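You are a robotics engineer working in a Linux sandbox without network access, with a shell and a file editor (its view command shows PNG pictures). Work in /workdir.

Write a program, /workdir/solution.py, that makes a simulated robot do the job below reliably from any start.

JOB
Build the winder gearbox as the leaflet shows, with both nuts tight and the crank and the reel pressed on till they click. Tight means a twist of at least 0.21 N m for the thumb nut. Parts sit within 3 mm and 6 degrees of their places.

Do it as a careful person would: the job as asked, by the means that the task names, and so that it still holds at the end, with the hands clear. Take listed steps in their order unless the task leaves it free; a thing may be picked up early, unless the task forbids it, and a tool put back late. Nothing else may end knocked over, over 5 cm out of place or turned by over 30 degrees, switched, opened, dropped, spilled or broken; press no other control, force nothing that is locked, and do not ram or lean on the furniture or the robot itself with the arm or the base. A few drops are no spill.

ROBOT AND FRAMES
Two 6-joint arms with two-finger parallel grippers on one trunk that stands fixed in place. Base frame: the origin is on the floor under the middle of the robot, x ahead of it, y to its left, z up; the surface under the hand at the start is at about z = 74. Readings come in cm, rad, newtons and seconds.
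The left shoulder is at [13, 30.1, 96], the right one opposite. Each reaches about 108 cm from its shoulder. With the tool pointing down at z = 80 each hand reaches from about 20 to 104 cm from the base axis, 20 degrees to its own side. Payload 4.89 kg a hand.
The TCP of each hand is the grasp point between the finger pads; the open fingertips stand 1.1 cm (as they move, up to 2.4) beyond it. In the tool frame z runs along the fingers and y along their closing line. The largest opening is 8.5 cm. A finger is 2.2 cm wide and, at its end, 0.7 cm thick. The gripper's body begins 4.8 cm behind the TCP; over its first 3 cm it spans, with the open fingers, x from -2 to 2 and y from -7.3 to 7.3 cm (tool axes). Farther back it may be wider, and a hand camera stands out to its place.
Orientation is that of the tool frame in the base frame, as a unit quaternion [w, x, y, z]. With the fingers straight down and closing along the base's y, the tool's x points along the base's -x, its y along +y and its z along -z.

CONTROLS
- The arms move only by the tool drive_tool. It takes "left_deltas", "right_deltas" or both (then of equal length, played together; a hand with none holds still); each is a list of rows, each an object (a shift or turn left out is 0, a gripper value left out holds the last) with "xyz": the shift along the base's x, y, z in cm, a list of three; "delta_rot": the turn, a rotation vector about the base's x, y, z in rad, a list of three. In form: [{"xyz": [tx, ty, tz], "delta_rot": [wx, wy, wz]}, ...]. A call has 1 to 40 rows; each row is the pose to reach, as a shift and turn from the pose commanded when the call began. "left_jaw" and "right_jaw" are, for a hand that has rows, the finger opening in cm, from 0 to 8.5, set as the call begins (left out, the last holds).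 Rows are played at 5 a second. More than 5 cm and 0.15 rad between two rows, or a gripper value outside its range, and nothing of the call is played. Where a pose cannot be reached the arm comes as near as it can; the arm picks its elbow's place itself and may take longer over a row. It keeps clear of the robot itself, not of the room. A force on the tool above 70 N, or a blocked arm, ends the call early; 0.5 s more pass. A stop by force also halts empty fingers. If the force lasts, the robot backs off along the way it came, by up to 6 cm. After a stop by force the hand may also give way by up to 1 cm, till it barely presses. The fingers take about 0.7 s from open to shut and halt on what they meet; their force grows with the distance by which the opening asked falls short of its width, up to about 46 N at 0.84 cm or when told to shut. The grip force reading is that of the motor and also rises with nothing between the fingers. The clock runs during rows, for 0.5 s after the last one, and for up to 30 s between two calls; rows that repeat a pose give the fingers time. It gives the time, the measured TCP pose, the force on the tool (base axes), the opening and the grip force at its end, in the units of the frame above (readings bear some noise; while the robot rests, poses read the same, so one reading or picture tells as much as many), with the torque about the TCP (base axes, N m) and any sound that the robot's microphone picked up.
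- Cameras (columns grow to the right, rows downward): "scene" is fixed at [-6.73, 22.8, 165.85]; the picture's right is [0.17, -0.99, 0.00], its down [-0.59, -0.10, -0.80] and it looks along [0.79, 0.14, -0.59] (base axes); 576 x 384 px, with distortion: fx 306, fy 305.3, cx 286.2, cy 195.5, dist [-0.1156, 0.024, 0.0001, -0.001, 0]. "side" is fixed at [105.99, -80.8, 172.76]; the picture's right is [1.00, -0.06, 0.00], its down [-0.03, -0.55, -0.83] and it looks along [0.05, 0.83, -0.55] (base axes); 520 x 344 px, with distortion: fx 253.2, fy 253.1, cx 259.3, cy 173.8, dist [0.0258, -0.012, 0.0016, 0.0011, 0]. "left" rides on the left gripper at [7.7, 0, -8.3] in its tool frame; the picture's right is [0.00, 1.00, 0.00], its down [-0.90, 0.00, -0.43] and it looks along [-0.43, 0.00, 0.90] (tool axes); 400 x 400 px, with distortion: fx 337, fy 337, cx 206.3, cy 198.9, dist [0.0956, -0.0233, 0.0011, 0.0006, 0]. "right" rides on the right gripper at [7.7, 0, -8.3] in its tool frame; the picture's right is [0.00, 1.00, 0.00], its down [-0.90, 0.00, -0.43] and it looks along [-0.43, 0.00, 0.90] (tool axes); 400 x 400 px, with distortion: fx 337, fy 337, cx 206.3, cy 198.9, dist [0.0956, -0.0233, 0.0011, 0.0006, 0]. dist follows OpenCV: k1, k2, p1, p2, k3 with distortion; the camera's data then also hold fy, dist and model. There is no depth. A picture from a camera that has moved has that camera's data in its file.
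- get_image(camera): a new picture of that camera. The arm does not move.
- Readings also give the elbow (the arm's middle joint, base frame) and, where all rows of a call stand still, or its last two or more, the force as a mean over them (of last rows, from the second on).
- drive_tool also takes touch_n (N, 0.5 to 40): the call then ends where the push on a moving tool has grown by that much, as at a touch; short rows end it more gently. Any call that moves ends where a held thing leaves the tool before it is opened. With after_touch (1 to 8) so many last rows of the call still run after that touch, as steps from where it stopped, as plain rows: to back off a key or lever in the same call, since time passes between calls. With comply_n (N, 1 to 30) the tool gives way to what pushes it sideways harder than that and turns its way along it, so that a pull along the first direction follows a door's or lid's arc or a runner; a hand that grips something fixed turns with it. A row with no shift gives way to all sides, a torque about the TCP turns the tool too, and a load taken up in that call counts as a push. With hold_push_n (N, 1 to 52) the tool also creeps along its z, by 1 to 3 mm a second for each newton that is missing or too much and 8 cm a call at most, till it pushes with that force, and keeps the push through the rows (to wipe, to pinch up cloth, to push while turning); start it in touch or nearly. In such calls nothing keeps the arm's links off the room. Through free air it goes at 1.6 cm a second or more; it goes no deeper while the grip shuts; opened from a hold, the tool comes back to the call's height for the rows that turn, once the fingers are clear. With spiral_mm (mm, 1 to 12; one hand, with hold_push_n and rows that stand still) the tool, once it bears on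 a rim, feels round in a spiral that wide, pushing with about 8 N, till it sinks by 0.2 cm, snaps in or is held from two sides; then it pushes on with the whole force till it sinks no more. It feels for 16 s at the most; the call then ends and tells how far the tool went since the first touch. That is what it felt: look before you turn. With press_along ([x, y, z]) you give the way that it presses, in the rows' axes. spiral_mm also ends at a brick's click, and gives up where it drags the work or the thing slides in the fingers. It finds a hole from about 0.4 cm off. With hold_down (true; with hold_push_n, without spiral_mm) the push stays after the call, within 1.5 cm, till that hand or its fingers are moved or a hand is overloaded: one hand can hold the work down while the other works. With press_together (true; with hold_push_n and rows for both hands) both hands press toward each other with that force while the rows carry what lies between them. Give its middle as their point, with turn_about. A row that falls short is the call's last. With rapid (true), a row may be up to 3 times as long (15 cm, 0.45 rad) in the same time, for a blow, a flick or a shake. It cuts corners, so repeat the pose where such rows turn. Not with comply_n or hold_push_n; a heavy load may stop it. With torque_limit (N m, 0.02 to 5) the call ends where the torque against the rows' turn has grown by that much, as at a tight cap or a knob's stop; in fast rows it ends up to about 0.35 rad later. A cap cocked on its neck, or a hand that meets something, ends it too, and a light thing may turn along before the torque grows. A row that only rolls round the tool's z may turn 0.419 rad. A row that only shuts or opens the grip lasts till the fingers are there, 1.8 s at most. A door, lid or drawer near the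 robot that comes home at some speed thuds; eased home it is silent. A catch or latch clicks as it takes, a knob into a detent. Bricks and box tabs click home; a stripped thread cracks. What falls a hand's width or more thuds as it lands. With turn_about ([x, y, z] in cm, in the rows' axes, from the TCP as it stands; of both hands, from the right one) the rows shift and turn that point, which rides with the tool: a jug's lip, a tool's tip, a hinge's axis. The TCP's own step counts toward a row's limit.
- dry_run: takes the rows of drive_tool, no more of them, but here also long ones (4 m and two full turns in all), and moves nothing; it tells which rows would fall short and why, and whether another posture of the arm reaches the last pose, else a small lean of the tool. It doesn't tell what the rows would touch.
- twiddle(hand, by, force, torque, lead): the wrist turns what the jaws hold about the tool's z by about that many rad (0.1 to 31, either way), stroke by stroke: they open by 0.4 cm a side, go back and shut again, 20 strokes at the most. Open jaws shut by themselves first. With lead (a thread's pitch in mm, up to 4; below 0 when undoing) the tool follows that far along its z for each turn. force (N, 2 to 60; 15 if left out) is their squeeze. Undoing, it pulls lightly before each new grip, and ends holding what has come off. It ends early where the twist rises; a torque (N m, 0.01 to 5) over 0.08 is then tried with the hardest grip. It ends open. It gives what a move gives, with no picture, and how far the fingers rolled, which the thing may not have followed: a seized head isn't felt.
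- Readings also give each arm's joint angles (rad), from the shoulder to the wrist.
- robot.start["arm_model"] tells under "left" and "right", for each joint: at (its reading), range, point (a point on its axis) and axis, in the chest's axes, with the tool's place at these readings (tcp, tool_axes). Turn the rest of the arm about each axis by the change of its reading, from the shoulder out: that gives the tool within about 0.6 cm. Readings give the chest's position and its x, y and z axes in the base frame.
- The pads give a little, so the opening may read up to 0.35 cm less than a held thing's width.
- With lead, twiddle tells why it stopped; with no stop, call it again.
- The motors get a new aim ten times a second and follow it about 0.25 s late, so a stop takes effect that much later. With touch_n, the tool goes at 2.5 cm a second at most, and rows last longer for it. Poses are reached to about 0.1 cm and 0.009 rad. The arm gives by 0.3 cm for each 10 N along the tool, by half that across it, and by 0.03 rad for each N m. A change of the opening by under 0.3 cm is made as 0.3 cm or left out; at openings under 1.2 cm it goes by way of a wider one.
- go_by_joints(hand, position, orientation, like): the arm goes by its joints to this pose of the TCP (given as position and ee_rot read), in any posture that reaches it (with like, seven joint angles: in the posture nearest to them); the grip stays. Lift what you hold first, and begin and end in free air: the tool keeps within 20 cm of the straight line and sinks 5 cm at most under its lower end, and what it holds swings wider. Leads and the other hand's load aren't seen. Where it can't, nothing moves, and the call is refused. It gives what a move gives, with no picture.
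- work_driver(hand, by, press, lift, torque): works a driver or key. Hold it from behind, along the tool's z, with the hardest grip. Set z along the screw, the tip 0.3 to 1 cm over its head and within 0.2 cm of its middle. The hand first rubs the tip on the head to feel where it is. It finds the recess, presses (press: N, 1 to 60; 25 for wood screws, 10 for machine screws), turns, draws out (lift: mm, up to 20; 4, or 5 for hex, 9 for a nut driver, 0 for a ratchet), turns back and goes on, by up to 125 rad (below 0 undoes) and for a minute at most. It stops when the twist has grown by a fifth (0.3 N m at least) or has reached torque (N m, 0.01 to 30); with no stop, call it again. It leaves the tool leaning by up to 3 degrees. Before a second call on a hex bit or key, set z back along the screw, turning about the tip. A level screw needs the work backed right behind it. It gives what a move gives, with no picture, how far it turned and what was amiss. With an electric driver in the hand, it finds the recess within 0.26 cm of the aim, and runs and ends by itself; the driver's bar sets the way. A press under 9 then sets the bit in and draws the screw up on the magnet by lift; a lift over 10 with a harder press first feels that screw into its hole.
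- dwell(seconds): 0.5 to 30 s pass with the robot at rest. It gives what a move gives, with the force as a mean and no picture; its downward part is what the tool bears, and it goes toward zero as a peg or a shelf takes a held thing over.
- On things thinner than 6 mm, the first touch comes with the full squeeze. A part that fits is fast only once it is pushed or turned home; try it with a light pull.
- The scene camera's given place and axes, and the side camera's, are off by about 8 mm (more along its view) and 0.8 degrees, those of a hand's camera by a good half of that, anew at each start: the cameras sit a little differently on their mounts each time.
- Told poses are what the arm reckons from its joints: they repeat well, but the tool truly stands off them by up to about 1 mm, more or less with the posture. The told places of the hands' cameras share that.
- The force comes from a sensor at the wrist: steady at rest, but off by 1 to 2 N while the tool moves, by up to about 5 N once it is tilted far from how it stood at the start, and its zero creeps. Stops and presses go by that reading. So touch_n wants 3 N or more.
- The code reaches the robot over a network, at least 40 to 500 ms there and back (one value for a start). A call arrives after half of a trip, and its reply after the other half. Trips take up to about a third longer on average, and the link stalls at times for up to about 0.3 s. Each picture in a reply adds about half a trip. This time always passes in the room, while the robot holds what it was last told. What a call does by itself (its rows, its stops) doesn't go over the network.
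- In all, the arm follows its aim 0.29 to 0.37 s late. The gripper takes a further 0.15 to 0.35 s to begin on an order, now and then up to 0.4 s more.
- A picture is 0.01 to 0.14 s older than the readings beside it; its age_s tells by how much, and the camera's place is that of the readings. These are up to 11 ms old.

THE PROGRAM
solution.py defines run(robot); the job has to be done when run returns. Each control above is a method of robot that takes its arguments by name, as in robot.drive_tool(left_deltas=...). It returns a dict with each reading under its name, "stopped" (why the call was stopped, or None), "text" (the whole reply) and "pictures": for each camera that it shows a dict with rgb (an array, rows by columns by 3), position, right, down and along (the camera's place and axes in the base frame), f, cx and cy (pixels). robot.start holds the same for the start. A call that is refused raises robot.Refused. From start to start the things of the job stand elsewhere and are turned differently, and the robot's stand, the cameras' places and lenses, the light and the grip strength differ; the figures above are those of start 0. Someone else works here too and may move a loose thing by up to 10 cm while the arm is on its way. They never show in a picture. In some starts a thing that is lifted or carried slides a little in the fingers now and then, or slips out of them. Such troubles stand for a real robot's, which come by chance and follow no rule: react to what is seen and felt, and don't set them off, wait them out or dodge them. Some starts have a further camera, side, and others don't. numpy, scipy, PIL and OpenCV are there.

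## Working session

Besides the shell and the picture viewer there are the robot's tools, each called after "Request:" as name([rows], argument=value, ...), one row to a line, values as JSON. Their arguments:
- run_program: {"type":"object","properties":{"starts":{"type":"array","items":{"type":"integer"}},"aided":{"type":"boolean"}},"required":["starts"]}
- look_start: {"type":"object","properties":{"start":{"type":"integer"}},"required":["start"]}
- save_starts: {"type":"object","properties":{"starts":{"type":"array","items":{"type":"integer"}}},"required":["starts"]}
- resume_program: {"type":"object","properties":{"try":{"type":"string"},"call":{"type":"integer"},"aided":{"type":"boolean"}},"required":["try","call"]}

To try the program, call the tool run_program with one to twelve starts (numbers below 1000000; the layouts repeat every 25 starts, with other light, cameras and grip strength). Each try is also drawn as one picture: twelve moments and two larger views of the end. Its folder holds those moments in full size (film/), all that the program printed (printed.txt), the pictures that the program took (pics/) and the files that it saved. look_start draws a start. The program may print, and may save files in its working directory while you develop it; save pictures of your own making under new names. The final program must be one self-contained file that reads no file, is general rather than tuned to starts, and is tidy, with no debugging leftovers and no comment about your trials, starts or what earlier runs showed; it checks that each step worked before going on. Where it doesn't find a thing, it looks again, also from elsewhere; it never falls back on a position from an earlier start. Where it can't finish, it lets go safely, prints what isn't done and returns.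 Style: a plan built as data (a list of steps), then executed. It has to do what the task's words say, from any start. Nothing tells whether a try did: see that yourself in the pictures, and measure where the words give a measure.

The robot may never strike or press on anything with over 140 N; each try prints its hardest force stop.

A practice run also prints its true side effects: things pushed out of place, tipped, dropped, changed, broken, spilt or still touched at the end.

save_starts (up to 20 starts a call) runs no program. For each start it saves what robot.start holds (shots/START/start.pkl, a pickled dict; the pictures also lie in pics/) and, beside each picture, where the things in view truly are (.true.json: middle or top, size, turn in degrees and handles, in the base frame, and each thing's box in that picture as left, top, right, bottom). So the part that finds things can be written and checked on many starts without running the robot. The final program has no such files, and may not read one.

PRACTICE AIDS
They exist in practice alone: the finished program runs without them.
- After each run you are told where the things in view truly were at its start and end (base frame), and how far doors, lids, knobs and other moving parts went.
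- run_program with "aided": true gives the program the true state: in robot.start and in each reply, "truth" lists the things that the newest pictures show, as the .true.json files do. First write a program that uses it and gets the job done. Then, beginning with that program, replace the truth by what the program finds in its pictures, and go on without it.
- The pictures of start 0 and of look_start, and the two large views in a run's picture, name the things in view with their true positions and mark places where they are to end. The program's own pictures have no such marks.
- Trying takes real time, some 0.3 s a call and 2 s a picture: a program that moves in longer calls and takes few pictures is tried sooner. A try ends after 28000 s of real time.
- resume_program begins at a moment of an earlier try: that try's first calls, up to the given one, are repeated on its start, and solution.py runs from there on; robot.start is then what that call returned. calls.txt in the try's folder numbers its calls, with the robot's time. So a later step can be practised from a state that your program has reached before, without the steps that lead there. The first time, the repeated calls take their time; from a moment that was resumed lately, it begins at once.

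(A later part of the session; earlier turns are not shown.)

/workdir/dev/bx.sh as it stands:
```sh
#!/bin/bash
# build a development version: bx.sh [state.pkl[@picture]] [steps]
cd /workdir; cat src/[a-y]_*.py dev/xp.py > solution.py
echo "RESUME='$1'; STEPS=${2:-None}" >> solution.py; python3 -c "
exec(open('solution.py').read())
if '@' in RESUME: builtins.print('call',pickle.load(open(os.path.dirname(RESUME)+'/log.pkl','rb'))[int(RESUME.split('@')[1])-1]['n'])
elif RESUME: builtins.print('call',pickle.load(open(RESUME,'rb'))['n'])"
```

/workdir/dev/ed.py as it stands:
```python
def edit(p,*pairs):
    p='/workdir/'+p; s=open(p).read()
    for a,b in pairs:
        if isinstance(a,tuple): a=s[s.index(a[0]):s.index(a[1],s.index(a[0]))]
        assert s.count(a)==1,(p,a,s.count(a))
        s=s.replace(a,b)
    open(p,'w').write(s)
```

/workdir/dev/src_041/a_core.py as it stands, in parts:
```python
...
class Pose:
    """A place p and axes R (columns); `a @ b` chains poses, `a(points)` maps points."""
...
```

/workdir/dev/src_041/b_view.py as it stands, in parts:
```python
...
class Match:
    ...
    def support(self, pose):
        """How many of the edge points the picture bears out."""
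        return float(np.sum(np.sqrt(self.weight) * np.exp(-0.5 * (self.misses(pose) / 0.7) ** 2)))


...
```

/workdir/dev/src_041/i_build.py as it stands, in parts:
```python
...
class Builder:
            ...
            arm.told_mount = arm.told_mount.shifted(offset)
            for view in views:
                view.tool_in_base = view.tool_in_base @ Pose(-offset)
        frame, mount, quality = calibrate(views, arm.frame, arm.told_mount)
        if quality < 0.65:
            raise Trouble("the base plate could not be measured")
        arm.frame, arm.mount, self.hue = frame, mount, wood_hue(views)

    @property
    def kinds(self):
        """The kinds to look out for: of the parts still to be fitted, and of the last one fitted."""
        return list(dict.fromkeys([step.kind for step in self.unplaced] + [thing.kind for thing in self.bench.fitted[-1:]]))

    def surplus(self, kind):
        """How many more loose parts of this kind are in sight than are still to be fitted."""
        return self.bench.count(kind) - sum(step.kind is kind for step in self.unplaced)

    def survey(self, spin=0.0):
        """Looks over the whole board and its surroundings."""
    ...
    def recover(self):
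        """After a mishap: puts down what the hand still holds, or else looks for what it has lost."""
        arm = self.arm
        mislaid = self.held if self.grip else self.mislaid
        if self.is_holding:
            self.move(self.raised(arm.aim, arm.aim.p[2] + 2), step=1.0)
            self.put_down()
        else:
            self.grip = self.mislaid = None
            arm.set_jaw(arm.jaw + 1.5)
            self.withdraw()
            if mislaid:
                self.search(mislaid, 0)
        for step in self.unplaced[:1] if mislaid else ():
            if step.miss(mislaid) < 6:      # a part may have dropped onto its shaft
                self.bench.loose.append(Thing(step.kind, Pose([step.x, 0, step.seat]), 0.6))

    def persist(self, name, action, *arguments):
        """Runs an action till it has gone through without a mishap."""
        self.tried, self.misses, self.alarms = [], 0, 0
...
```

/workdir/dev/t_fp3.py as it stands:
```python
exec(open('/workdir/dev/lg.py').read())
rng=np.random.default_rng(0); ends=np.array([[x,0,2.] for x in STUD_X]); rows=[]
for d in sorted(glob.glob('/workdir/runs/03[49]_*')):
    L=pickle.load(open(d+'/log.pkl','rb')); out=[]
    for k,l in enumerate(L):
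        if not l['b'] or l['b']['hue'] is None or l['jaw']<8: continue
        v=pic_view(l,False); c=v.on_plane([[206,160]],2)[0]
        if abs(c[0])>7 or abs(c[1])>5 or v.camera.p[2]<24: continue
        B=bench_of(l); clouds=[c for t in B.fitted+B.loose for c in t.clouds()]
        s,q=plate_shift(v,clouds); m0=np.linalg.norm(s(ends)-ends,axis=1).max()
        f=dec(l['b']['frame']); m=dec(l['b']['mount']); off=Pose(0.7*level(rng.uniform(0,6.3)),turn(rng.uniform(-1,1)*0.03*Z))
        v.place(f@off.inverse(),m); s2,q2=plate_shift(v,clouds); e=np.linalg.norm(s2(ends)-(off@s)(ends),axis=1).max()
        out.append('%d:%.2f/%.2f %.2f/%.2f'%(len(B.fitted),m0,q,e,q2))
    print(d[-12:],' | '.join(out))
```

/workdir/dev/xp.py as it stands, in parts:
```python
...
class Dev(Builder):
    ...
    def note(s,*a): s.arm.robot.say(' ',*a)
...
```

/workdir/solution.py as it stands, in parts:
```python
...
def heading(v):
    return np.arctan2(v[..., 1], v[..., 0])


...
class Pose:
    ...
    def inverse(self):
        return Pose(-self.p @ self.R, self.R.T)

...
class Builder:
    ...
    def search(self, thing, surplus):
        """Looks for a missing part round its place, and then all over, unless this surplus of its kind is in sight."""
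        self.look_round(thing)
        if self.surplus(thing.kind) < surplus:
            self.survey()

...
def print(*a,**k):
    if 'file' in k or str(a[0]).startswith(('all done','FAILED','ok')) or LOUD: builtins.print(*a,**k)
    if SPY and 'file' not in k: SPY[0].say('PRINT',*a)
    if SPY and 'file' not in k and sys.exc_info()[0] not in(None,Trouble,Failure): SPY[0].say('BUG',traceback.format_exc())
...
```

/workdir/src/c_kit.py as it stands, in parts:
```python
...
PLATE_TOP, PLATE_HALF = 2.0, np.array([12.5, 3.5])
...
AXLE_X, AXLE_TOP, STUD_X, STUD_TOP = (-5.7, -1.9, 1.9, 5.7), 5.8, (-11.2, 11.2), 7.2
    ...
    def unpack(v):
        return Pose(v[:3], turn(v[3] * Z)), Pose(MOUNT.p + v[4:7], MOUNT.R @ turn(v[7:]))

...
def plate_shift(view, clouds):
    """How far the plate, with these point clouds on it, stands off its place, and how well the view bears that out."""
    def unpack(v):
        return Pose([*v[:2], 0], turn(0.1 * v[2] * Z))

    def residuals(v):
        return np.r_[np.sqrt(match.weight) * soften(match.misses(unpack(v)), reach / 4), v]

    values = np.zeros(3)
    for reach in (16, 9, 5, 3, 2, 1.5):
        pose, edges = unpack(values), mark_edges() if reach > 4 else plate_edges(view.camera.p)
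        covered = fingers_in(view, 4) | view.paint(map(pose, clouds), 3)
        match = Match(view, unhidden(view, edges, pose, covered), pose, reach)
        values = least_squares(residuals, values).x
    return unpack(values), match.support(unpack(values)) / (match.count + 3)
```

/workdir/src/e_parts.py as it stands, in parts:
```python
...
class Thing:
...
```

```bash
cd /workdir; python3 - <<'E'
exec(open('dev/ed.py').read())
edit('src/c_kit.py',('match.support(unpack(values)) / (match.count + 3)','match.support(unpack(values)) / max(match.count, 60)'))
edit('src/i_build.py',
('''    @property
    def kinds(self):
''','''    def follow_plate(self):
        """Looks whether the kit has been pushed aside, and goes by its new place if so."""
        view, ends = self.view(PLATE_TOP * Z, 30), np.outer(STUD_X, X)
        if view:
            clouds = [cloud for thing in self.bench.fitted + self.bench.loose for cloud in thing.clouds()]
            shift, quality = plate_shift(view, clouds)
            if quality > 0.65 and np.linalg.norm(shift(ends) - ends, axis=1).max() > 0.25:
                self.arm.frame = self.arm.frame @ shift

    @property
    def kinds(self):
'''),
('''        """After a mishap: puts down what the hand still holds, or else looks for what it has lost."""''',
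 '''        """After a mishap: puts down what the hand still holds or looks for what it has lost, and checks the plate."""'''),
('''                self.bench.loose.append(Thing(step.kind, Pose([step.x, 0, step.seat]), 0.6))
''','''                self.bench.loose.append(Thing(step.kind, Pose([step.x, 0, step.seat]), 0.6))
        if self.hue is not None:
            self.follow_plate()
'''))
E
python3 dev/t_fp3.py | tail -6 | cut -c1-250; cat dev/xp.py; bash dev/bx.sh /workdir/runs/039_start286/state_8.pkl "list(range(8,26))"
```

```text
039_start283 4:0.03/0.94 0.00/0.94 | 6:0.03/0.95 0.01/0.93 | 14:0.07/0.59 0.00/0.59
039_start284 3:0.04/0.89 0.01/0.87 | 5:0.09/0.82 0.00/0.81 | 6:0.11/0.81 0.00/0.82 | 10:0.09/0.82 0.60/0.52 | 17:0.04/0.72 0.00/0.73
039_start285 1:0.02/0.95 0.00/0.95 | 3:0.06/0.94 0.00/0.94
039_start286 2:0.07/0.91 0.00/0.91 | 2:0.07/0.89 0.00/0.89 | 4:0.63/0.96 0.00/0.96 | 8:0.60/0.88 0.00/0.87 | 9:0.62/0.93 0.00/0.93
039_start287 0:0.05/0.83 0.00/0.83 | 13:1.30/0.29 0.04/0.26 | 13:0.05/0.41 0.58/0.52 | 13:0.00/0.00 0.78/0.00
039_start288 


# ---- development harness (not part of the final program)
import pickle, os, time, io, traceback, sys
np.set_printoptions(precision=2, suppress=True, linewidth=170)
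KINDS={k.name:k for k in (CRANK_GEAR, DOUBLE_GEAR, REEL_GEAR, SHORT_SPACER, LONG_SPACER, PILLAR, NUT, CRANK, REEL, AXLE, COVER)}
TRUE={'crank gear':'crank gear','double gear':'double gear','reel gear':'reel gear','short spacer':'short spacer','long spacer':'long spacer','pillar':'metal pillar','thumb nut':'thumb nut','crank':'crank','reel':'take-up reel','axle':'steel axle','cover':'acrylic cover'}
def enc(o):
    if isinstance(o,Kind): return ('#K',o.name) if o.name in KINDS else ('#C',o.solids[0].middle,o.solids[0].half)
    if isinstance(o,Step): return ('#T',str(o))
    if isinstance(o,(Pose,Thing,Grip,Bench,Arm)): return ('#O',type(o).__name__,{k:enc(v) for k,v in vars(o).items() if k not in('robot','reply')})
    if isinstance(o,list): return [enc(x) for x in o]
    if isinstance(o,set): return {enc(x) for x in o}
    return o
def dec(o):
    if isinstance(o,tuple) and o and isinstance(o[0],str):
        if o[0]=='#K': return KINDS[o[1]]
        if o[0]=='#S': return [p for p in PLAN if p.action!='press_down'][o[1]]
        if o[0]=='#T': return next(p for p in PLAN if str(p)==o[1])
        if o[0]=='#C': return Kind('clutter',[Solid(*zip(o[1]-o[2],o[1]+o[2]))])
        if o[0]=='#O':
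            c=globals()[o[1]]; x=c.__new__(c); x.__dict__.update({k:dec(v) for k,v in o[2].items()})
            if c is Bench: x.__dict__.setdefault('strays',set())
            if c is Arm: x.__dict__.setdefault('told_mount',MOUNT)
            return x
    if isinstance(o,list): return [dec(x) for x in o]
    if isinstance(o,set): return {dec(x) for x in o}
    return o
def words(t): return ' '.join(l.split('; the commanded')[0] for l in t.split('\n') if not l.startswith(('left_','right_','chest','time','left joints','right joints')))
class Spy:
    def __init__(s, robot):
        s.r=robot; s.Refused=robot.Refused; s.start=robot.start; s.n=0; s.log=[]; s.truth=robot.start.get('truth') or []; s.state=robot.start; s.b=None; s.step=-1; s.f=open('trace.txt','w'); s.calls=[]
    def say(s,*a): print(f"[{s.n} t{s.state['time']:.0f} p{len(s.log)}]",*a,file=s.f,flush=True)
    def __getattr__(s, name):
        f=getattr(s.r,name)
        def g(**kw):
            o=f(**kw); s.n+=1
            if o.get('truth') is not None: s.truth=o['truth']
            tag='/'.join(fr.name for fr in traceback.extract_stack() if hasattr(Builder,fr.name) and fr.name not in('look','view','persist','move'))
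            if name=='get_image':
                c=kw['camera']; pic=dict(o['pictures'][c]); pic['rgb']=cv2.imencode('.png',np.uint8(pic['rgb']))[1]
                b=s.b; s.log.append(dict(n=s.n,name=tag,step=s.step,cam=c,pic=pic,jaw=s.state[c+'_gripper_width'],truth=s.truth,
                    b=b and dict(frame=enc(b.arm.frame),mount=enc(b.arm.mount),tm=enc(b.arm.told_mount),hue=b.hue,grip=enc(b.grip),bench=enc(b.bench))))
                if 'heard' in o['text']: s.say('  !',name,words(o['text'])[:300])
            elif 'time' in o:
                s.state=o; t=words(o['text'])
                s.calls.append((s.n,s.step,tag,name,{k:(len(v) if k.endswith('deltas') else v) for k,v in kw.items()},{k:v for k,v in o.items() if k not in('pictures','truth')}))
                if any(w in t for w in('sound','thud','click','crack','heard')) or (o['stopped'] and 'as was asked' not in str(o['stopped'])): s.say('  !',name,t[:300])
            return o
        return g
def brief(arm): return f"F{arm.force.round(1)} w{arm.jaw:.2f} | "+words(arm.reply['text'])[:170]
def desc(t): return f"{t.kind.name} {t.middle.round(2)} T{np.degrees(t.pose.tilt):.0f} s{t.score:.2f}"
_slide=slide
def slide(view,kind,pose):
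    r=_slide(view,kind,pose)
    if SPY: SPY[0].say('  slide',np.round(r,2))
    return r
SPY=[]
_push=Arm.push
def push(s,poses,force,**k):
    _push(s,poses,force,**k); b=s.robot.b
    s.robot.say('  push',force,k.get('spiral_mm'),b.grip and b.held.pose.p,[words(c[5]['text'])[:150] for c in s.robot.calls[-7:] if 'hold_push_n' in c[4]][-1],'| after',s.force.round(1),s.pose.p)
Arm.push=push
class Dev(Builder):
    def vs(s,thing):
        T=[(s.arm.frame.local(t['centre']),t) for t in s.arm.robot.truth if t['name']==TRUE[thing.kind.name]]
        if not T: return ''
        c,t=min(T,key=lambda x:np.linalg.norm(x[0]-thing.middle)); return f"truth-est {(c-thing.middle).round(2)} T{t.get('tilt')}"
    def note(s,*a): s.arm.robot.say(' ',*a)
    def inspect(s,thing,*a):
        r=super().inspect(thing,*a); s.note('inspect',desc(thing),'->',r[0] and desc(r[0]),s.vs(r[0] or thing)); return r
    def survey(s,*a):
        t0=time.process_time(); super().survey(*a); s.note('survey',f'cpu {time.process_time()-t0:.0f}','; '.join(desc(t) for t in s.bench.loose),'CLUTTER',[(t.pose.p[:2].round().tolist(),t.kind.solids[0].half.round(1).tolist()) for t in s.bench.clutter])
    def look_round(s,thing):
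        super().look_round(thing); s.note('look_round',desc(thing),'->','; '.join(desc(t)+' '+s.vs(t) for t in s.bench.loose if t.kind is thing.kind))
    def pick(s,step):
        super().pick(step); g=s.grip; tip=g.tool.p+finger_tip(g.width)*g.tool.R[:,2]
        s.note('picked',f"w{s.arm.jaw:.2f} pitch{np.degrees(np.arccos(np.clip(-g.tool.R[2,2],-1,1))):.0f} rest{np.degrees(np.arccos(min(g.up[2],1))):.0f} true{int(g.is_true)} rough{int(g.is_rough)} open{g.opening-g.width:.1f} tip{tip.round(2)}")
    def look(s):
        v=super().look()
        if s.grip: s.note('held',s.vs(Thing(s.grip.kind,v.tool@s.grip.tool.inverse())))
        return v
    def is_down(s,step,slack):
        s.note('down?',f"h-seat {s.held.pose.p[2]-step.seat:.2f} xy {(s.held.pose.p-step.x*X)[:2]}",brief(s.arm)[:90]); return super().is_down(step,slack)
    def confirm(s,step):
        super().confirm(step); s.note('left',s.vs(s.bench.fitted[-1]))
    def touch(s,*a):
        r=super().touch(*a); s.note('touch',round(r,2),brief(s.arm)[:60]); return r
    def twiddle(s,*a):
        r=super().twiddle(*a); s.note('twiddle',r,s.held.pose.p); return r
    def shove(s,thing):
        s.note('SHOVE',desc(thing),[p.p for p in s.way_out(thing)]); super().shove(thing)
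    def recover(s):
        s.note('RECOVER',s.arm.pose.p,brief(s.arm)); super().recover()
import builtins; LOUD=False
def print(*a,**k):
    if 'file' in k or str(a[0]).startswith(('all done','FAILED','ok')) or LOUD: builtins.print(*a,**k)
    if SPY and 'file' not in k: SPY[0].say('PRINT',*a)
    if SPY and 'file' not in k and sys.exc_info()[0] not in(None,Trouble,Failure): SPY[0].say('BUG',traceback.format_exc())
DROPS=0; DUE=set(); RNG=[]
_drive=Arm.drive; WHEN=[]
def drive(s,poses,jaw=None,**k):
    spy=s.robot; b=getattr(spy,'b',None)
    if b and b.grip and WHEN and 'hold_push_n' not in k and jaw is None:
        left=WHEN[0]-spy.state['time']
        if left<0.2*len(poses)+0.5:
            WHEN.clear(); n=int(np.clip((left-0.4)/0.2,0,len(poses)-1))
            if n and _drive(s,poses[:n],**k): return 'stopped before the injection'
            _drive(s,(poses[n:]+poses[-1:]*2)[:3],s.jaw+1.5,**k); spy.say('INJECT drop at',b.held.pose.p,b.grip.kind.name)
            _drive(s,[s.aim]*2); _drive(s,[s.aim]*2,0); return 'injected: the held thing left the tool'
    r=_drive(s,poses,jaw,**k)
    if b and jaw==0 and len(poses)==2 and s.jaw>0.4 and spy.step in DUE and RNG[0].random()<0.8:
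        DUE.discard(spy.step); WHEN[:]=[spy.state['time']+RNG[0].uniform(1.3,5.5)]
    elif jaw is not None and jaw>0: WHEN.clear()
    return r
Arm.drive=drive
def save(spy,b,i):
    pickle.dump(dict(n=spy.n,i=i,b={k:enc(v) for k,v in vars(b).items() if not isinstance(v,View)}),open(f'state_{i}.pkl','wb'))
def begin(robot):
    spy=Spy(robot); SPY.append(spy); i=0
    if RESUME:
        s=pickle.load(open(RESUME.split('@')[0],'rb')); b=Dev.__new__(Dev); b.__dict__.update({k:dec(v) for k,v in s['b'].items()}); b.plan=PLAN; b.arm.robot=spy; b.arm.reply=spy.start; spy.n=s['n']; spy.b=b; i=s['i']
        if '@' in RESUME:
            l=pickle.load(open(os.path.dirname(RESUME)+'/log.pkl','rb'))[int(RESUME.split('@')[1])-1]
            b.bench=dec(l['b']['bench']); spy.n=l['n']; b.arm.reply=spy.dwell(seconds=0.5); b.arm.aim_in_base=b.arm.told.shifted(b.arm.bias); b.arm.look()
    else:
        b=spy.b=Dev(find_kit(spy),PLAN); b.persist('measure',b.measure_kit); b.persist('survey',b.survey)
    return spy,b,i
def finish():
    pickle.dump(SPY[0].log,open('log.pkl','wb')); pickle.dump(SPY[0].calls,open('calls.pkl','wb'))
def run(robot):
    i=-1
    try:
        spy,b,i=begin(robot)
        RNG.append(np.random.default_rng(int(abs(b.arm.mount.p[0]*1e7))%100000)); DUE.update(DROPS if isinstance(DROPS,list) else RNG[0].choice([n for n,p in enumerate(PLAN) if p.entry],DROPS,replace=False).tolist())
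        for i in (STEPS or range(i,len(PLAN))):
            spy.step=i; save(spy,b,i); spy.say('STEP',i,PLAN[i]); b.persist(PLAN[i],getattr(b,PLAN[i].action),PLAN[i])
        b.persist('clear',b.stand_clear); print('all done',round(spy.state['time']))
    except Exception:
        SPY[0].say(traceback.format_exc()); SPY[0].b and SPY[0].b.persist('clear',SPY[0].b.stand_clear); print('FAILED at',i,traceback.format_exc()[-100:])
    finally: finish()
call 344
```

```bash
cd /workdir; python3 - <<'E'
exec(open('dev/ed.py').read())
edit('dev/xp.py',('''    def recover(s):
''','''    def follow_plate(s):
        f=s.arm.frame; super().follow_plate(); d=f.inverse()@s.arm.frame; s.note('follow',d.p,round(heading(d.R[:,0]),4),LAST[-1:])
    def recover(s):
'''),('''SPY=[]
''','''SPY=[]; LAST=[]; _plate_shift=plate_shift
def plate_shift(*a):
    r=_plate_shift(*a); LAST.append((r[0].p[:2],round(r[1],2))); return r
'''))
E
bash dev/bx.sh /workdir/runs/039_start286/state_8.pkl "list(range(8,26))"; echo "DROPS=[8,14,17,19,23]" >> solution.py
```

```text
call 344
```

Request:
resume_program(try="039_start286", call=344, aided=true)

```text
start 286: the program ran to its end; ended at 1942 s after 434 calls; force stops 0; side effects: none; picture: runs/042_start286/film.png
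truly, at the start (base frame, cm): steel axle middle [97.0, 34.8, 77.5], turned -135.0 degrees; steel axle middle [94.2, 32.0, 77.5], turned -135.0 degrees; crank gear middle [103.5, 49.2, 76.9], turned 54.0 degrees; short spacer middle [59.4, 25.9, 75.5], turned -139.0 degrees; long spacer middle [63.2, 29.1, 76.0], turned 11.0 degrees; double gear middle [84.5, 41.4, 76.0], turned -117.0 degrees; double gear middle [90.2, 35.8, 76.0], turned -149.0 degrees; reel gear middle [67.5, 41.0, 76.1], turned 149.0 degrees; short spacer middle [54.0, 21.4, 75.5], turned -91.0 degrees; metal pillar middle [46.9, 16.5, 76.5], turned 33.0 degrees; metal pillar middle [54.4, 2.8, 76.5], turned -94.0 degrees; acrylic cover middle [81.0, 20.9, 76.5], turned -135.0 degrees; thumb nut middle [63.1, 8.6, 75.7], turned -53.0 degrees; thumb nut middle [51.4, 11.0, 75.7], turned -172.0 degrees; crank middle [57.7, 14.6, 75.9], turned -172.0 degrees; take-up reel middle [62.8, -1.8, 76.1], turned -112.0 degrees
truly, at the end (base frame, cm): steel axle middle [74.2, 30.4, 78.3], turned -87.0 degrees; steel axle middle [71.5, 27.7, 78.3], turned -91.0 degrees; double gear middle [74.2, 30.4, 78.0], turned -96.0 degrees; double gear middle [71.5, 27.8, 79.0], turned -114.0 degrees; metal pillar middle [64.8, 21.3, 78.5], turned -20.0 degrees; acrylic cover middle [72.8, 29.1, 80.4], turned -136.0 degrees; thumb nut middle [80.8, 36.9, 81.4], turned -4.0 degrees; thumb nut middle [64.8, 21.2, 81.4], turned -115.0 degrees; crank middle [75.9, 32.1, 82.6], turned -137.0 degrees; take-up reel middle [68.8, 25.1, 82.2], turned -39.0 degrees; gearbox base middle [72.8, 29.1, 78.6], turned -136.0 degrees; gearbox kit board middle [75.7, 26.2, 75.1], turned -136.0 degrees; address label middle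 [52.5, -10.8, 81.5], turned -135.0 degrees; label feeder middle [55.9, -14.2, 77.7], turned -135.0 degrees; gearbox leaflet middle [86.4, -2.0, 87.3], turned -139.0 degrees; dice pack middle [110.3, 48.1, 74.9], turned -131.0 degrees
all done 1942
```

```bash
cd /workdir; grep -E "follow|INJECT|PRINT|BUG|STEP|push " runs/042_start286/trace.txt | cut -c1-150
```

```text
[344 t852 p0] STEP 8 fit the crank gear at x = -5.7 cm
[358 t876 p3] INJECT drop at [-28.02   5.03   2.48] crank gear
[360 t878 p3] PRINT fit the crank gear at x = -5.7 cm: a move was cut short (injected: the held thing left the tool)
[369 t892 p4]   follow [-0.01  0.5   0.  ] -0.0139 [(array([-0.01,  0.5 ]), 0.91)]
[388 t924 p9] STEP 9 fit the short spacer at x = +1.9 cm
[408 t958 p14] STEP 10 fit the long spacer at x = +5.7 cm
[428 t990 p19] STEP 11 fit the double gear at x = -1.9 cm
[446 t1023 p23]   push 5 None [-1.9   0.02  2.02]  | after [ 0.4 -0.6  0.4] [-1.91  0.03  5.58]
[450 t1027 p24] STEP 12 fit the double gear at x = +1.9 cm
[470 t1059 p29] STEP 13 fit the short spacer at x = -1.9 cm
[489 t1089 p34] STEP 14 fit the reel gear at x = +5.7 cm
[503 t1113 p37] INJECT drop at [-22.01  -5.02   2.48] reel gear
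[505 t1116 p37] PRINT fit the reel gear at x = +5.7 cm: a move was cut short (injected: the held thing left the tool)
[512 t1127 p39]   follow [0. 0. 0.] -0.0 [(array([-0.02,  0.01]), 0.91)]
[531 t1158 p44] STEP 15 fit the pillar at x = -11.2 cm
[547 t1190 p48]   push 10 4 [-11.19  -0.1    1.99] the left tool went since the first touch: [-0.09, 0.03, -5.06] stopped in row 3 (left hand): it san
[551 t1195 p49] STEP 16 fit the pillar at x = +11.2 cm
[568 t1230 p53]   push 10 4 [11.18 -0.08  1.99] the left tool went since the first touch: [-0.07, 0.09, -0.01] stopped in row 3 (left hand): it sank a
[572 t1235 p54] STEP 17 fit the cover at x = +0.0 cm
[586 t1257 p57] INJECT drop at [-0.02 -0.    8.93] cover
[588 t1260 p57] PRINT fit the cover at x = +0.0 cm: a move was cut short (injected: the held thing left the tool)
[595 t1274 p59]   follow [0. 0. 0.] -0.0 [(array([-0.02, -0.04]), 0.58)]
[609 t1297 p63] STEP 18 press down the cover at x = +0.0 cm
[617 t1312 p63] STEP 19 screw on the thumb nut at x = -11.2 cm
[631 t1336 p66] INJECT drop at [-11.19  -0.01   9.04] thumb nut
[633 t1338 p66] PRINT screw on the thumb nut at x = -11.2 cm: a move was cut short (injected: the held thing left the tool)
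[640 t1353 p68]   follow [0. 0. 0.] -0.0 [(array([-0.01, -0.02]), 0.67)]
[657 t1556 p71] STEP 20 screw on the thumb nut at x = +11.2 cm
[679 t1759 p75] STEP 21 fit the crank at x = -5.7 cm
[712 t1828 p82]   push 10 4 [-5.72  0.04  6.24] the left tool went since the first touch: [-0.03, -0.04, -0.69] stopped in row 3 (left hand): it sank 
[716 t1833 p83] STEP 22 press home the crank at x = -5.7 cm
[721 t1843 p83]   push 22 None None heard: snap | after [ 0.5 -0.3  0.7] [-5.7   0.01  9.9 ]
[722 t1844 p83] STEP 23 fit the reel at x = +5.7 cm
[736 t1868 p86] INJECT drop at [ 5.62 -0.04  8.91] reel
[738 t1871 p86] PRINT fit the reel at x = +5.7 cm: a move was cut short (injected: the held thing left the tool)
[745 t1885 p88]   follow [0. 0. 0.] -0.0 [(array([-0.02, -0.02]), 0.75)]
[759 t1907 p92] STEP 24 press home the reel at x = +5.7 cm
[765 t1919 p92]   push 22 None None heard: snap | after [0.6 0.1 1. ] [ 5.68  0.04 10.69]
[766 t1921 p92] STEP 25 line up the crank at x = -5.7 cm
[778 t1942 p94] PRINT all done 1942
```

```bash
cd /workdir; cat src/a_core.py src/g_grasp.py; sed -n 296,312p src/i_build.py
```

```text
"""Builds the winder gearbox of the leaflet with one arm and its hand camera.

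Lengths are in cm, angles in rad, forces in N.  Once the base plate is found, all work is
done in the kit's frame: origin on the board under the middle of the plate, x toward the
blue mark, y toward the cover's rest, z up.
"""
import re
from dataclasses import dataclass, replace
from itertools import product

import cv2
import numpy as np
from scipy import ndimage
from scipy.optimize import least_squares, linprog
from scipy.spatial.transform import Rotation

# ---------------------------------------------------------------- geometry

X, Y, Z = np.eye(3)
DOWN = np.diag([-1.0, 1.0, -1.0])          # the tool's axes with the fingers straight down


class Trouble(Exception):
    """A step did not go as it should; it may be tried again."""


class Failure(Exception):
    """The job cannot be finished."""


def unit(v):
    v = np.asarray(v, float)
    return v / np.maximum(np.linalg.norm(v, axis=-1, keepdims=True), 1e-12)


def turn(rotvec):
    return Rotation.from_rotvec(rotvec).as_matrix()


def rotvec(matrix):
    return Rotation.from_matrix(matrix).as_rotvec()


def wrap(angle):
    return (angle + np.pi) % (2 * np.pi) - np.pi


def heading(v):
    return np.arctan2(v[..., 1], v[..., 0])


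def level(angle):
    """The horizontal unit vector(s) with this heading."""
    return np.stack([np.cos(angle), np.sin(angle), np.zeros_like(angle)], -1)


def swing(a, b):
    """The rotation vector of the shortest turn from direction a to direction b."""
    axis = np.cross(a, b)
    sine = np.linalg.norm(axis)
    if sine < 1e-9:
        return np.zeros(3) if a @ b > 0 else np.pi * unit(np.cross(a, [0.6, 0.8, 0.1]))
    return axis / sine * np.arctan2(sine, a @ b)


class Pose:
    """A place p and axes R (columns); `a @ b` chains poses, `a(points)` maps points."""

    def __init__(self, p=(0, 0, 0), R=np.eye(3)):
        self.p, self.R = np.array(p, float), np.array(R, float)

    def __matmul__(self, other):
        return Pose(self(other.p), self.R @ other.R)

    def __call__(self, points):
        return np.asarray(points, float) @ self.R.T + self.p

    def local(self, points):
        return (np.asarray(points, float) - self.p) @ self.R

    def inverse(self):
        return Pose(-self.p @ self.R, self.R.T)

    def shifted(self, by):
        return Pose(self.p + by, self.R)

    def turned(self, by, about):
        R = turn(by)
        return Pose(about + R @ (self.p - about), R @ self.R)

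    @property
    def axis(self):
        return self.R[:, 2]

    @property
    def tilt(self):
        return np.arccos(np.clip(self.R[2, 2], -1, 1))


# ---------------------------------------------------------------- room for the hand, and grips

def mirrored(rows):
    return np.array([[sx * x, sy * y, z] for x, y, z in rows for sx in (-1, 1) for sy in (-1, 1)])


def finger_points(jaw):
    """Points on the fingers in the tool frame, the corners of the tips first."""
    y, tip = jaw / 2, finger_tip(jaw)
    return mirrored([(1.1, y, tip), (1.1, y + 0.7, tip), (0.4, y, tip), (0.4, y + 0.7, tip)]
                    + [(1.1, y + out, tip - back) for back in (0.6, 1.3, 2.2, 3.2) for out in (0, 0.7)]
                    + [(0.8, y + 1.35, tip - 1.2), (0.9, y + 1.6, tip - 2.3), (0.9, y + 1.6, tip - 3.5)])


def body_points(jaw):
    """Points on the knuckles, the gripper's body, the camera and the wrist in the tool frame."""
    y, tip = jaw / 2, finger_tip(jaw)
    ring = level(np.linspace(0, 2 * np.pi, 12, endpoint=False))
    return np.vstack([mirrored([(1.8, y + 1.4, tip - 4.0), (1.8, 0.8 * y + 3.1, tip - 4.3), (1.8, 5 + 0.5 * y, -4),
                                (1.8, 6.3 + 0.25 * y, -6.5), (1.8, 1.2, -4.8), (1.8, 3.5, -4.8)]),
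                      [[x, side, z] for x, z in ((-5.3, -6.6), (-5.7, -10), (6.5, -8), (9, -8.2), (10, -11))
                       for side in (-2.2, 0, 2.2)],
                      3.8 * ring - 7.8 * Z, 4.5 * ring - 13 * Z, 6 * ring - 18 * Z, 7 * ring - 25 * Z])


def carried(p, R, points):
    """These points of the tool frame at each of the tool's poses."""
    return p[..., None, :] + np.einsum("...ij,nj->...ni", R, points)


class Terrain:
    """The height of everything on the bench, with its outline widened by each of three margins."""
    CORNER, CELL, SHAPE = np.array([-65.0, -35.0]), 0.125, (720, 1040)
    TIGHT, LOOSE, WIDE = 0.15, 0.55, 1.3

    def __init__(self, things):
        clouds = sorted([BOARD.cloud] + [cloud for thing in things for cloud in thing.clouds()], key=lambda c: c[:, 2].max())
        ys = self.CORNER[1] + self.CELL * np.arange(self.SHAPE[0])
        back = np.clip(2.4 * (ys - 26), TABLE, 30)        # the leaflet and the partition behind the board
        self.maps = {}
        for margin in (self.TIGHT, self.LOOSE, self.WIDE):
            heights = np.full(self.SHAPE, TABLE, np.float32)
            for cloud in clouds:
                hull = cv2.convexHull(np.int32((cloud[:, :2] - self.CORNER) / self.CELL + 0.5))
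                cv2.fillConvexPoly(heights, hull, cloud[:, 2].max())
                cv2.polylines(heights, [hull], True, cloud[:, 2].max(), int(2 * margin / self.CELL))
            self.maps[margin] = np.maximum(heights, back[:, None])

    def above(self, points, margin):
        """How high the lowest of each set of points stands over what is under it."""
        cells = np.int32((points[..., :2] - self.CORNER) / self.CELL + 0.5)
        rows, columns = np.clip(cells[..., 1], 0, self.SHAPE[0] - 1), np.clip(cells[..., 0], 0, self.SHAPE[1] - 1)
        return (points[..., 2] - self.maps[margin][rows, columns]).min(-1)

    def room(self, p, R, jaws, margin):
        """The hand's least height over everything, at each pose of the tool."""
        fingers = np.vstack([finger_points(jaw) for jaw in jaws])
        return np.minimum(self.above(carried(p, R, fingers), margin),
                          self.above(carried(p, R, body_points(max(jaws))), self.WIDE) - 0.3)


@dataclass
class Grip:
    kind: Kind
    tool: Pose          # the tool in the part's frame
    width: float
    opening: float      # the opening before the part is taken and after it is let go
    up: np.ndarray      # what is up in the part's frame when it is put down as nearly upright as can be
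    is_true: bool       # the part sits truly enough in the fingers to be put in
    is_rough: bool = False      # the part will shift as the fingers close

    @property
    def load(self):
        """Points on the part in the tool frame."""
        return self.tool.local(self.kind.skin[::2])

    @property
    def upright(self):
        """The part's axes over the plate: the fingers close along y, with the camera toward +x."""
        spin = heading(np.cross(Z, self.tool.R[:, 1]))
        return np.eye(3) if self.kind is CRANK else turn(-spin * Z)


def rough_cost(thing):
    """The least cost of a rough grip, which does nothing for a part that is upside down."""
    return 11 + 5 * max(thing.pose.tilt - np.pi / 2, 0)


def band_grips(band, pitch, turns):
    """The tool's places and axes in the part's frame that take this band at this pitch, and what each costs."""
    R = tool_axes(0.0, pitch * Y)
    tips = np.array([[u, 0, v] for u in np.arange(-1.8, 1.81, 0.15 if abs(pitch) < 0.4 else 0.1)
                     for v in np.arange(band.foot - 1.6, band.head + 1.2, 0.1 if abs(pitch) < 0.4 else 0.2)])
    line = np.array([[[u, 0, v] for v in np.linspace(band.foot, band.head, 12)] for u in (-band.spread, band.spread)])
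    on_pad = (line[None] - tips[:, None, None]) @ R
    depth = np.minimum(1.1 - np.abs(on_pad[..., 0]), np.minimum(-on_pad[..., 2], on_pad[..., 2] + 3.3))
    length = band.head - band.foot
    contact = np.clip(depth / 0.25, 0, 1).min(1).mean(1) * length
    hold = np.minimum(contact / min(length, 1.0), 1)
    cost = (3 * (1 - hold) - 0.3 * np.minimum(contact, 2) + 0.5 * np.abs(on_pad[..., 0].mean((1, 2)))
            - 0.03 * tips[:, 2] + 0.7 * abs(pitch) + band.cost)
    p = tips - finger_tip(band.width) * R[:, 2]
    good = (hold > 0.2) & (carried(p, R, finger_points(band.width)[:8])[..., 2].min(-1) >= band.floor)
    spins = Rotation.from_rotvec(turns[:, None] * Z).as_matrix()
    return (band.frame((p[good] @ spins.transpose(0, 2, 1)).reshape(-1, 3)),
            np.repeat(band.frame.R @ spins @ R, good.sum(), 0), np.tile(cost[good], len(turns)))


def likely_grips(thing, band, pitch, terrain, arm):
    """Rows of cost, place, axes, up and trueness for the best grips of this band and pitch within the arm's reach."""
    kind, pose = thing.kind, thing.pose
    resting = np.clip(pitch, *np.radians((-70, 50) if kind.is_slim else (-60, 48)))     # the steepest over a flat top
    if kind.is_slim and resting != pitch:
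        resting = pitch - np.sign(pitch) * np.pi / 2        # it can only be laid down again
    turns = np.linspace(0, 2 * np.pi, 24 if band.is_round else 2, endpoint=False)
    if band.is_round and not thing.is_flat:
        turns = turns + heading(Z @ pose.R)
    p, R, cost = band_grips(band, pitch, turns)
    where, axes = pose(p), pose.R @ R
    able = axes[:, 2, 2] < -0.45
    able[able] = arm.reaches(where[able], axes[able])
    corners = finger_points(band.width)[:8]
    able[able] = terrain.above(carried(where[able], axes[able], corners), terrain.TIGHT) > kind.clearance
    if not able.any():
        return []
    p, R, cost, where, axes = (column[able] for column in (p, R, cost, where, axes))
    lean = 1 + axes[:, 2, 2]
    cost += 0.3 * lean + 2.4 * lean ** 2 + np.abs(axes[:, 2, 1]) + 0.06 * np.abs(arm.posture(where, axes)[1])
    true = np.full(len(p), thing.is_flat and abs(pitch) <= kind.slant + 0.01)
    if kind is CRANK:
        true &= (band is kind.bands[0]) & (np.abs(R[:, 1, 1]) > 0.99)
    up = np.sin(resting) * -R[:, :, 0] - np.cos(resting) * R[:, :, 2]
    drop = (up @ kind.cloud.T).min(1) - np.einsum("nki,ni->nk", carried(p, R, corners), up).min(1)
    cost += ~true * (2.5 + 3 * np.maximum(drop, 0) + 4 * abs(resting - pitch))
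    return [(cost[i], p[i], R[i], up[i], true[i]) for i in np.argsort(cost)[:1000]]


def free_grips(thing, width, rows, terrain):
    """Those of the grips whose way in is free of the part itself and of its neighbours, each with its cost."""
    cost, p, R, up, true = map(np.array, zip(*rows))
    way = np.stack([p - back * R[:, :, 2] for back in (0, 1.2, 2.4, 3.6)])
    where, axes = thing.pose(way), thing.pose.R @ R
    closing = thing.kind.distance(carried(p, R, finger_points(width + 0.6))).min(1)
    found = []
    for spare, penalty in ((1.8, 0.0), (0.9, 0.4), (0.55, 1.5)):
        opening = min(width + spare, 8.5)
        hand = np.vstack([finger_points(opening), body_points(opening)[:24]])
        own = thing.kind.distance(carried(way, R, hand)).min((0, 2))
        tight, loose = (terrain.room(where, axes, (width, opening), margin).min(0)
                        for margin in (terrain.TIGHT, terrain.LOOSE))
        total = cost + penalty + 5 * np.maximum(0.2 - tight, 0) + 0.5 * (loose < 0.1) + 2 * np.maximum(0.45 - own, 0)
        found += [(total[i], Grip(thing.kind, Pose(p[i], R[i]), width, opening, up[i], true[i]))
                  for i in np.nonzero((own > 0.2) & (closing > 0.2) & (tight > thing.kind.clearance))[0]]
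    return found


def jostling(tool, opening, things):
    """How deep the fingers would push into these things on their way in; their tips count most."""
    way = tool(finger_points(opening)) - np.arange(0, 3, 0.3)[:, None, None] * tool.axis
    depths = [np.maximum(0.1 - thing.distance(way).min(0), 0) for thing in things]
    return sum(depth[:16].sum() + depth.max() for depth in depths)


def rough_grips(thing, terrain, arm):
    """Grips, with their costs, that pinch the part anyhow, to lay it down where there is more room."""
    kind, pose, rows = thing.kind, thing.pose, {}
    body = kind.middle if kind.is_round else kind.solids[0].middle
    for lean in [0 * X] + [angle * level(a) for angle in (0.3, 0.6) for a in np.arange(0, 6.2, np.pi / 4)]:
        for axes in (tool_axes(spin, lean) for spin in np.arange(0, 6.2, np.pi / 8)):
            R = pose.R.T @ axes
            skin = (kind.skin - body) @ R
            for aside in (0, -0.55, 0.55, -0.9, 0.9):
                width = np.ceil(8 * np.abs(skin[np.abs(skin[:, 0] - aside) < 1.1, 1]).max(initial=0.3)) / 4
                for depth in (1.0, 0.7, 0.45, 0.25, 0.05):
                    p = body + R @ [aside, 0, depth - finger_tip(min(width, 7))]
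                    cost = np.linalg.norm(lean) + 0.5 * width + 2 * (1 - depth) + abs(aside) + abs(axes[2, 1])
                    if width < 7 and arm.reaches(pose(p), axes):
                        rows.setdefault(width, []).append((cost, p, R, Z @ pose.R, False))
    return [(rough_cost(thing) + cost, replace(grip, is_rough=True))
            for width in rows for cost, grip in free_grips(thing, width, rows[width], terrain)]


def choose_grip(thing, terrain, arm, surcharge):
    """The part, named from the end that is to be on top, and its cheapest grip, if it has any."""
    best = (np.inf, None, None)

    def consider(way_up, grips):
        nonlocal best
        for cost, grip in sorted(grips, key=lambda row: row[0]):
            if cost < best[0]:
                best = min(best, (cost + surcharge(way_up, grip), way_up, grip), key=lambda row: row[0])

    for way_up in [thing, thing.flipped()] if thing.kind.reversible and thing.pose.tilt > 0.5 else [thing]:
        for band in thing.kind.bands:
            tilt = (way_up.pose @ band.frame).tilt
            rows = sorted((row for pitch in np.radians(np.arange(-180, 180, 10)) if abs(abs(pitch) - tilt) < 1.1
                           for row in likely_grips(way_up, band, pitch, terrain, arm)), key=lambda row: row[0])
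            while rows and rows[0][0] < best[0]:
                consider(way_up, free_grips(way_up, band.width, rows[:300], terrain))
                rows = rows[300:]
    if best[0] > rough_cost(thing):
        consider(thing, rough_grips(thing, terrain, arm))
    return best[1:]


        self.grip, self.misses = replace(grip, tool=thing.pose.inverse() @ arm.pose, width=arm.jaw), 0
        if not step.is_met_by(self.held):
            self.move(self.raised(arm.aim, arm.aim.p[2] + 1.5), step=0.5, settle=0)

    def way_out(self, thing):
        """The tool's first and last pose as the shut fingers shove a hemmed-in part to where there is more room."""
        arm, terrain, ground = self.arm, self.bench.terrain(thing), self.bench.ground(thing.kind)
        skin, lengths, ways = thing.pose(thing.kind.skin), np.arange(21), []
        height = max(skin[:, 2].min(), ground.under(skin).min()) + 0.25 + finger_tip(0)
        for angle in heading(thing.pose.R[:, 0]) + np.arange(0, 6.2, np.pi / 8):
            shifts = lengths[:, None] * level(angle)
            behind = np.r_[thing.middle[:2], height] + (((skin - thing.middle) @ level(angle)).min() - 1.5) * level(angle)
            gaps = ground.gap(skin + shifts[:, None]).min(1)
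            is_free = (gaps > min(gaps[0], 0) - 0.25) & (INLAND.distance(thing.middle + shifts) < 0)
            gain = np.minimum(self.bench.space(thing.middle + shifts, thing), 5) - 0.04 * lengths
            for aside, spin in product((0, -0.85, 0.85), np.arange(0, 6.2, np.pi / 2)):
                p, R = behind + aside * level(angle + np.pi / 2) + shifts, tool_axes(angle + spin)
```

```bash
cd /workdir; cat src/*.py > solution.py; cp -r src dev/src_043; python3 -m pyflakes solution.py 2>&1 | head; python3 -c "
import ast;src=open('solution.py').read();ast.parse(src);L=src.split('\n');print(len(L),max(map(len,L)),sum(len(l)>125 for l in L))
import re
names=[n.name for n in ast.walk(ast.parse(src)) if isinstance(n,(ast.FunctionDef,ast.ClassDef))]
print('unused',[n for n in names if len(re.findall(r'\b'+n+r'\b',src))<2])
print([l for l in L if re.search(r'open\(|truth|pickle|TODO|debug',l)])"
```

```text
python3.13: No module named pyflakes
2094 127 3
unused ['__matmul__', '__call__', '__getitem__', '__post_init__', '__str__']
[]
```

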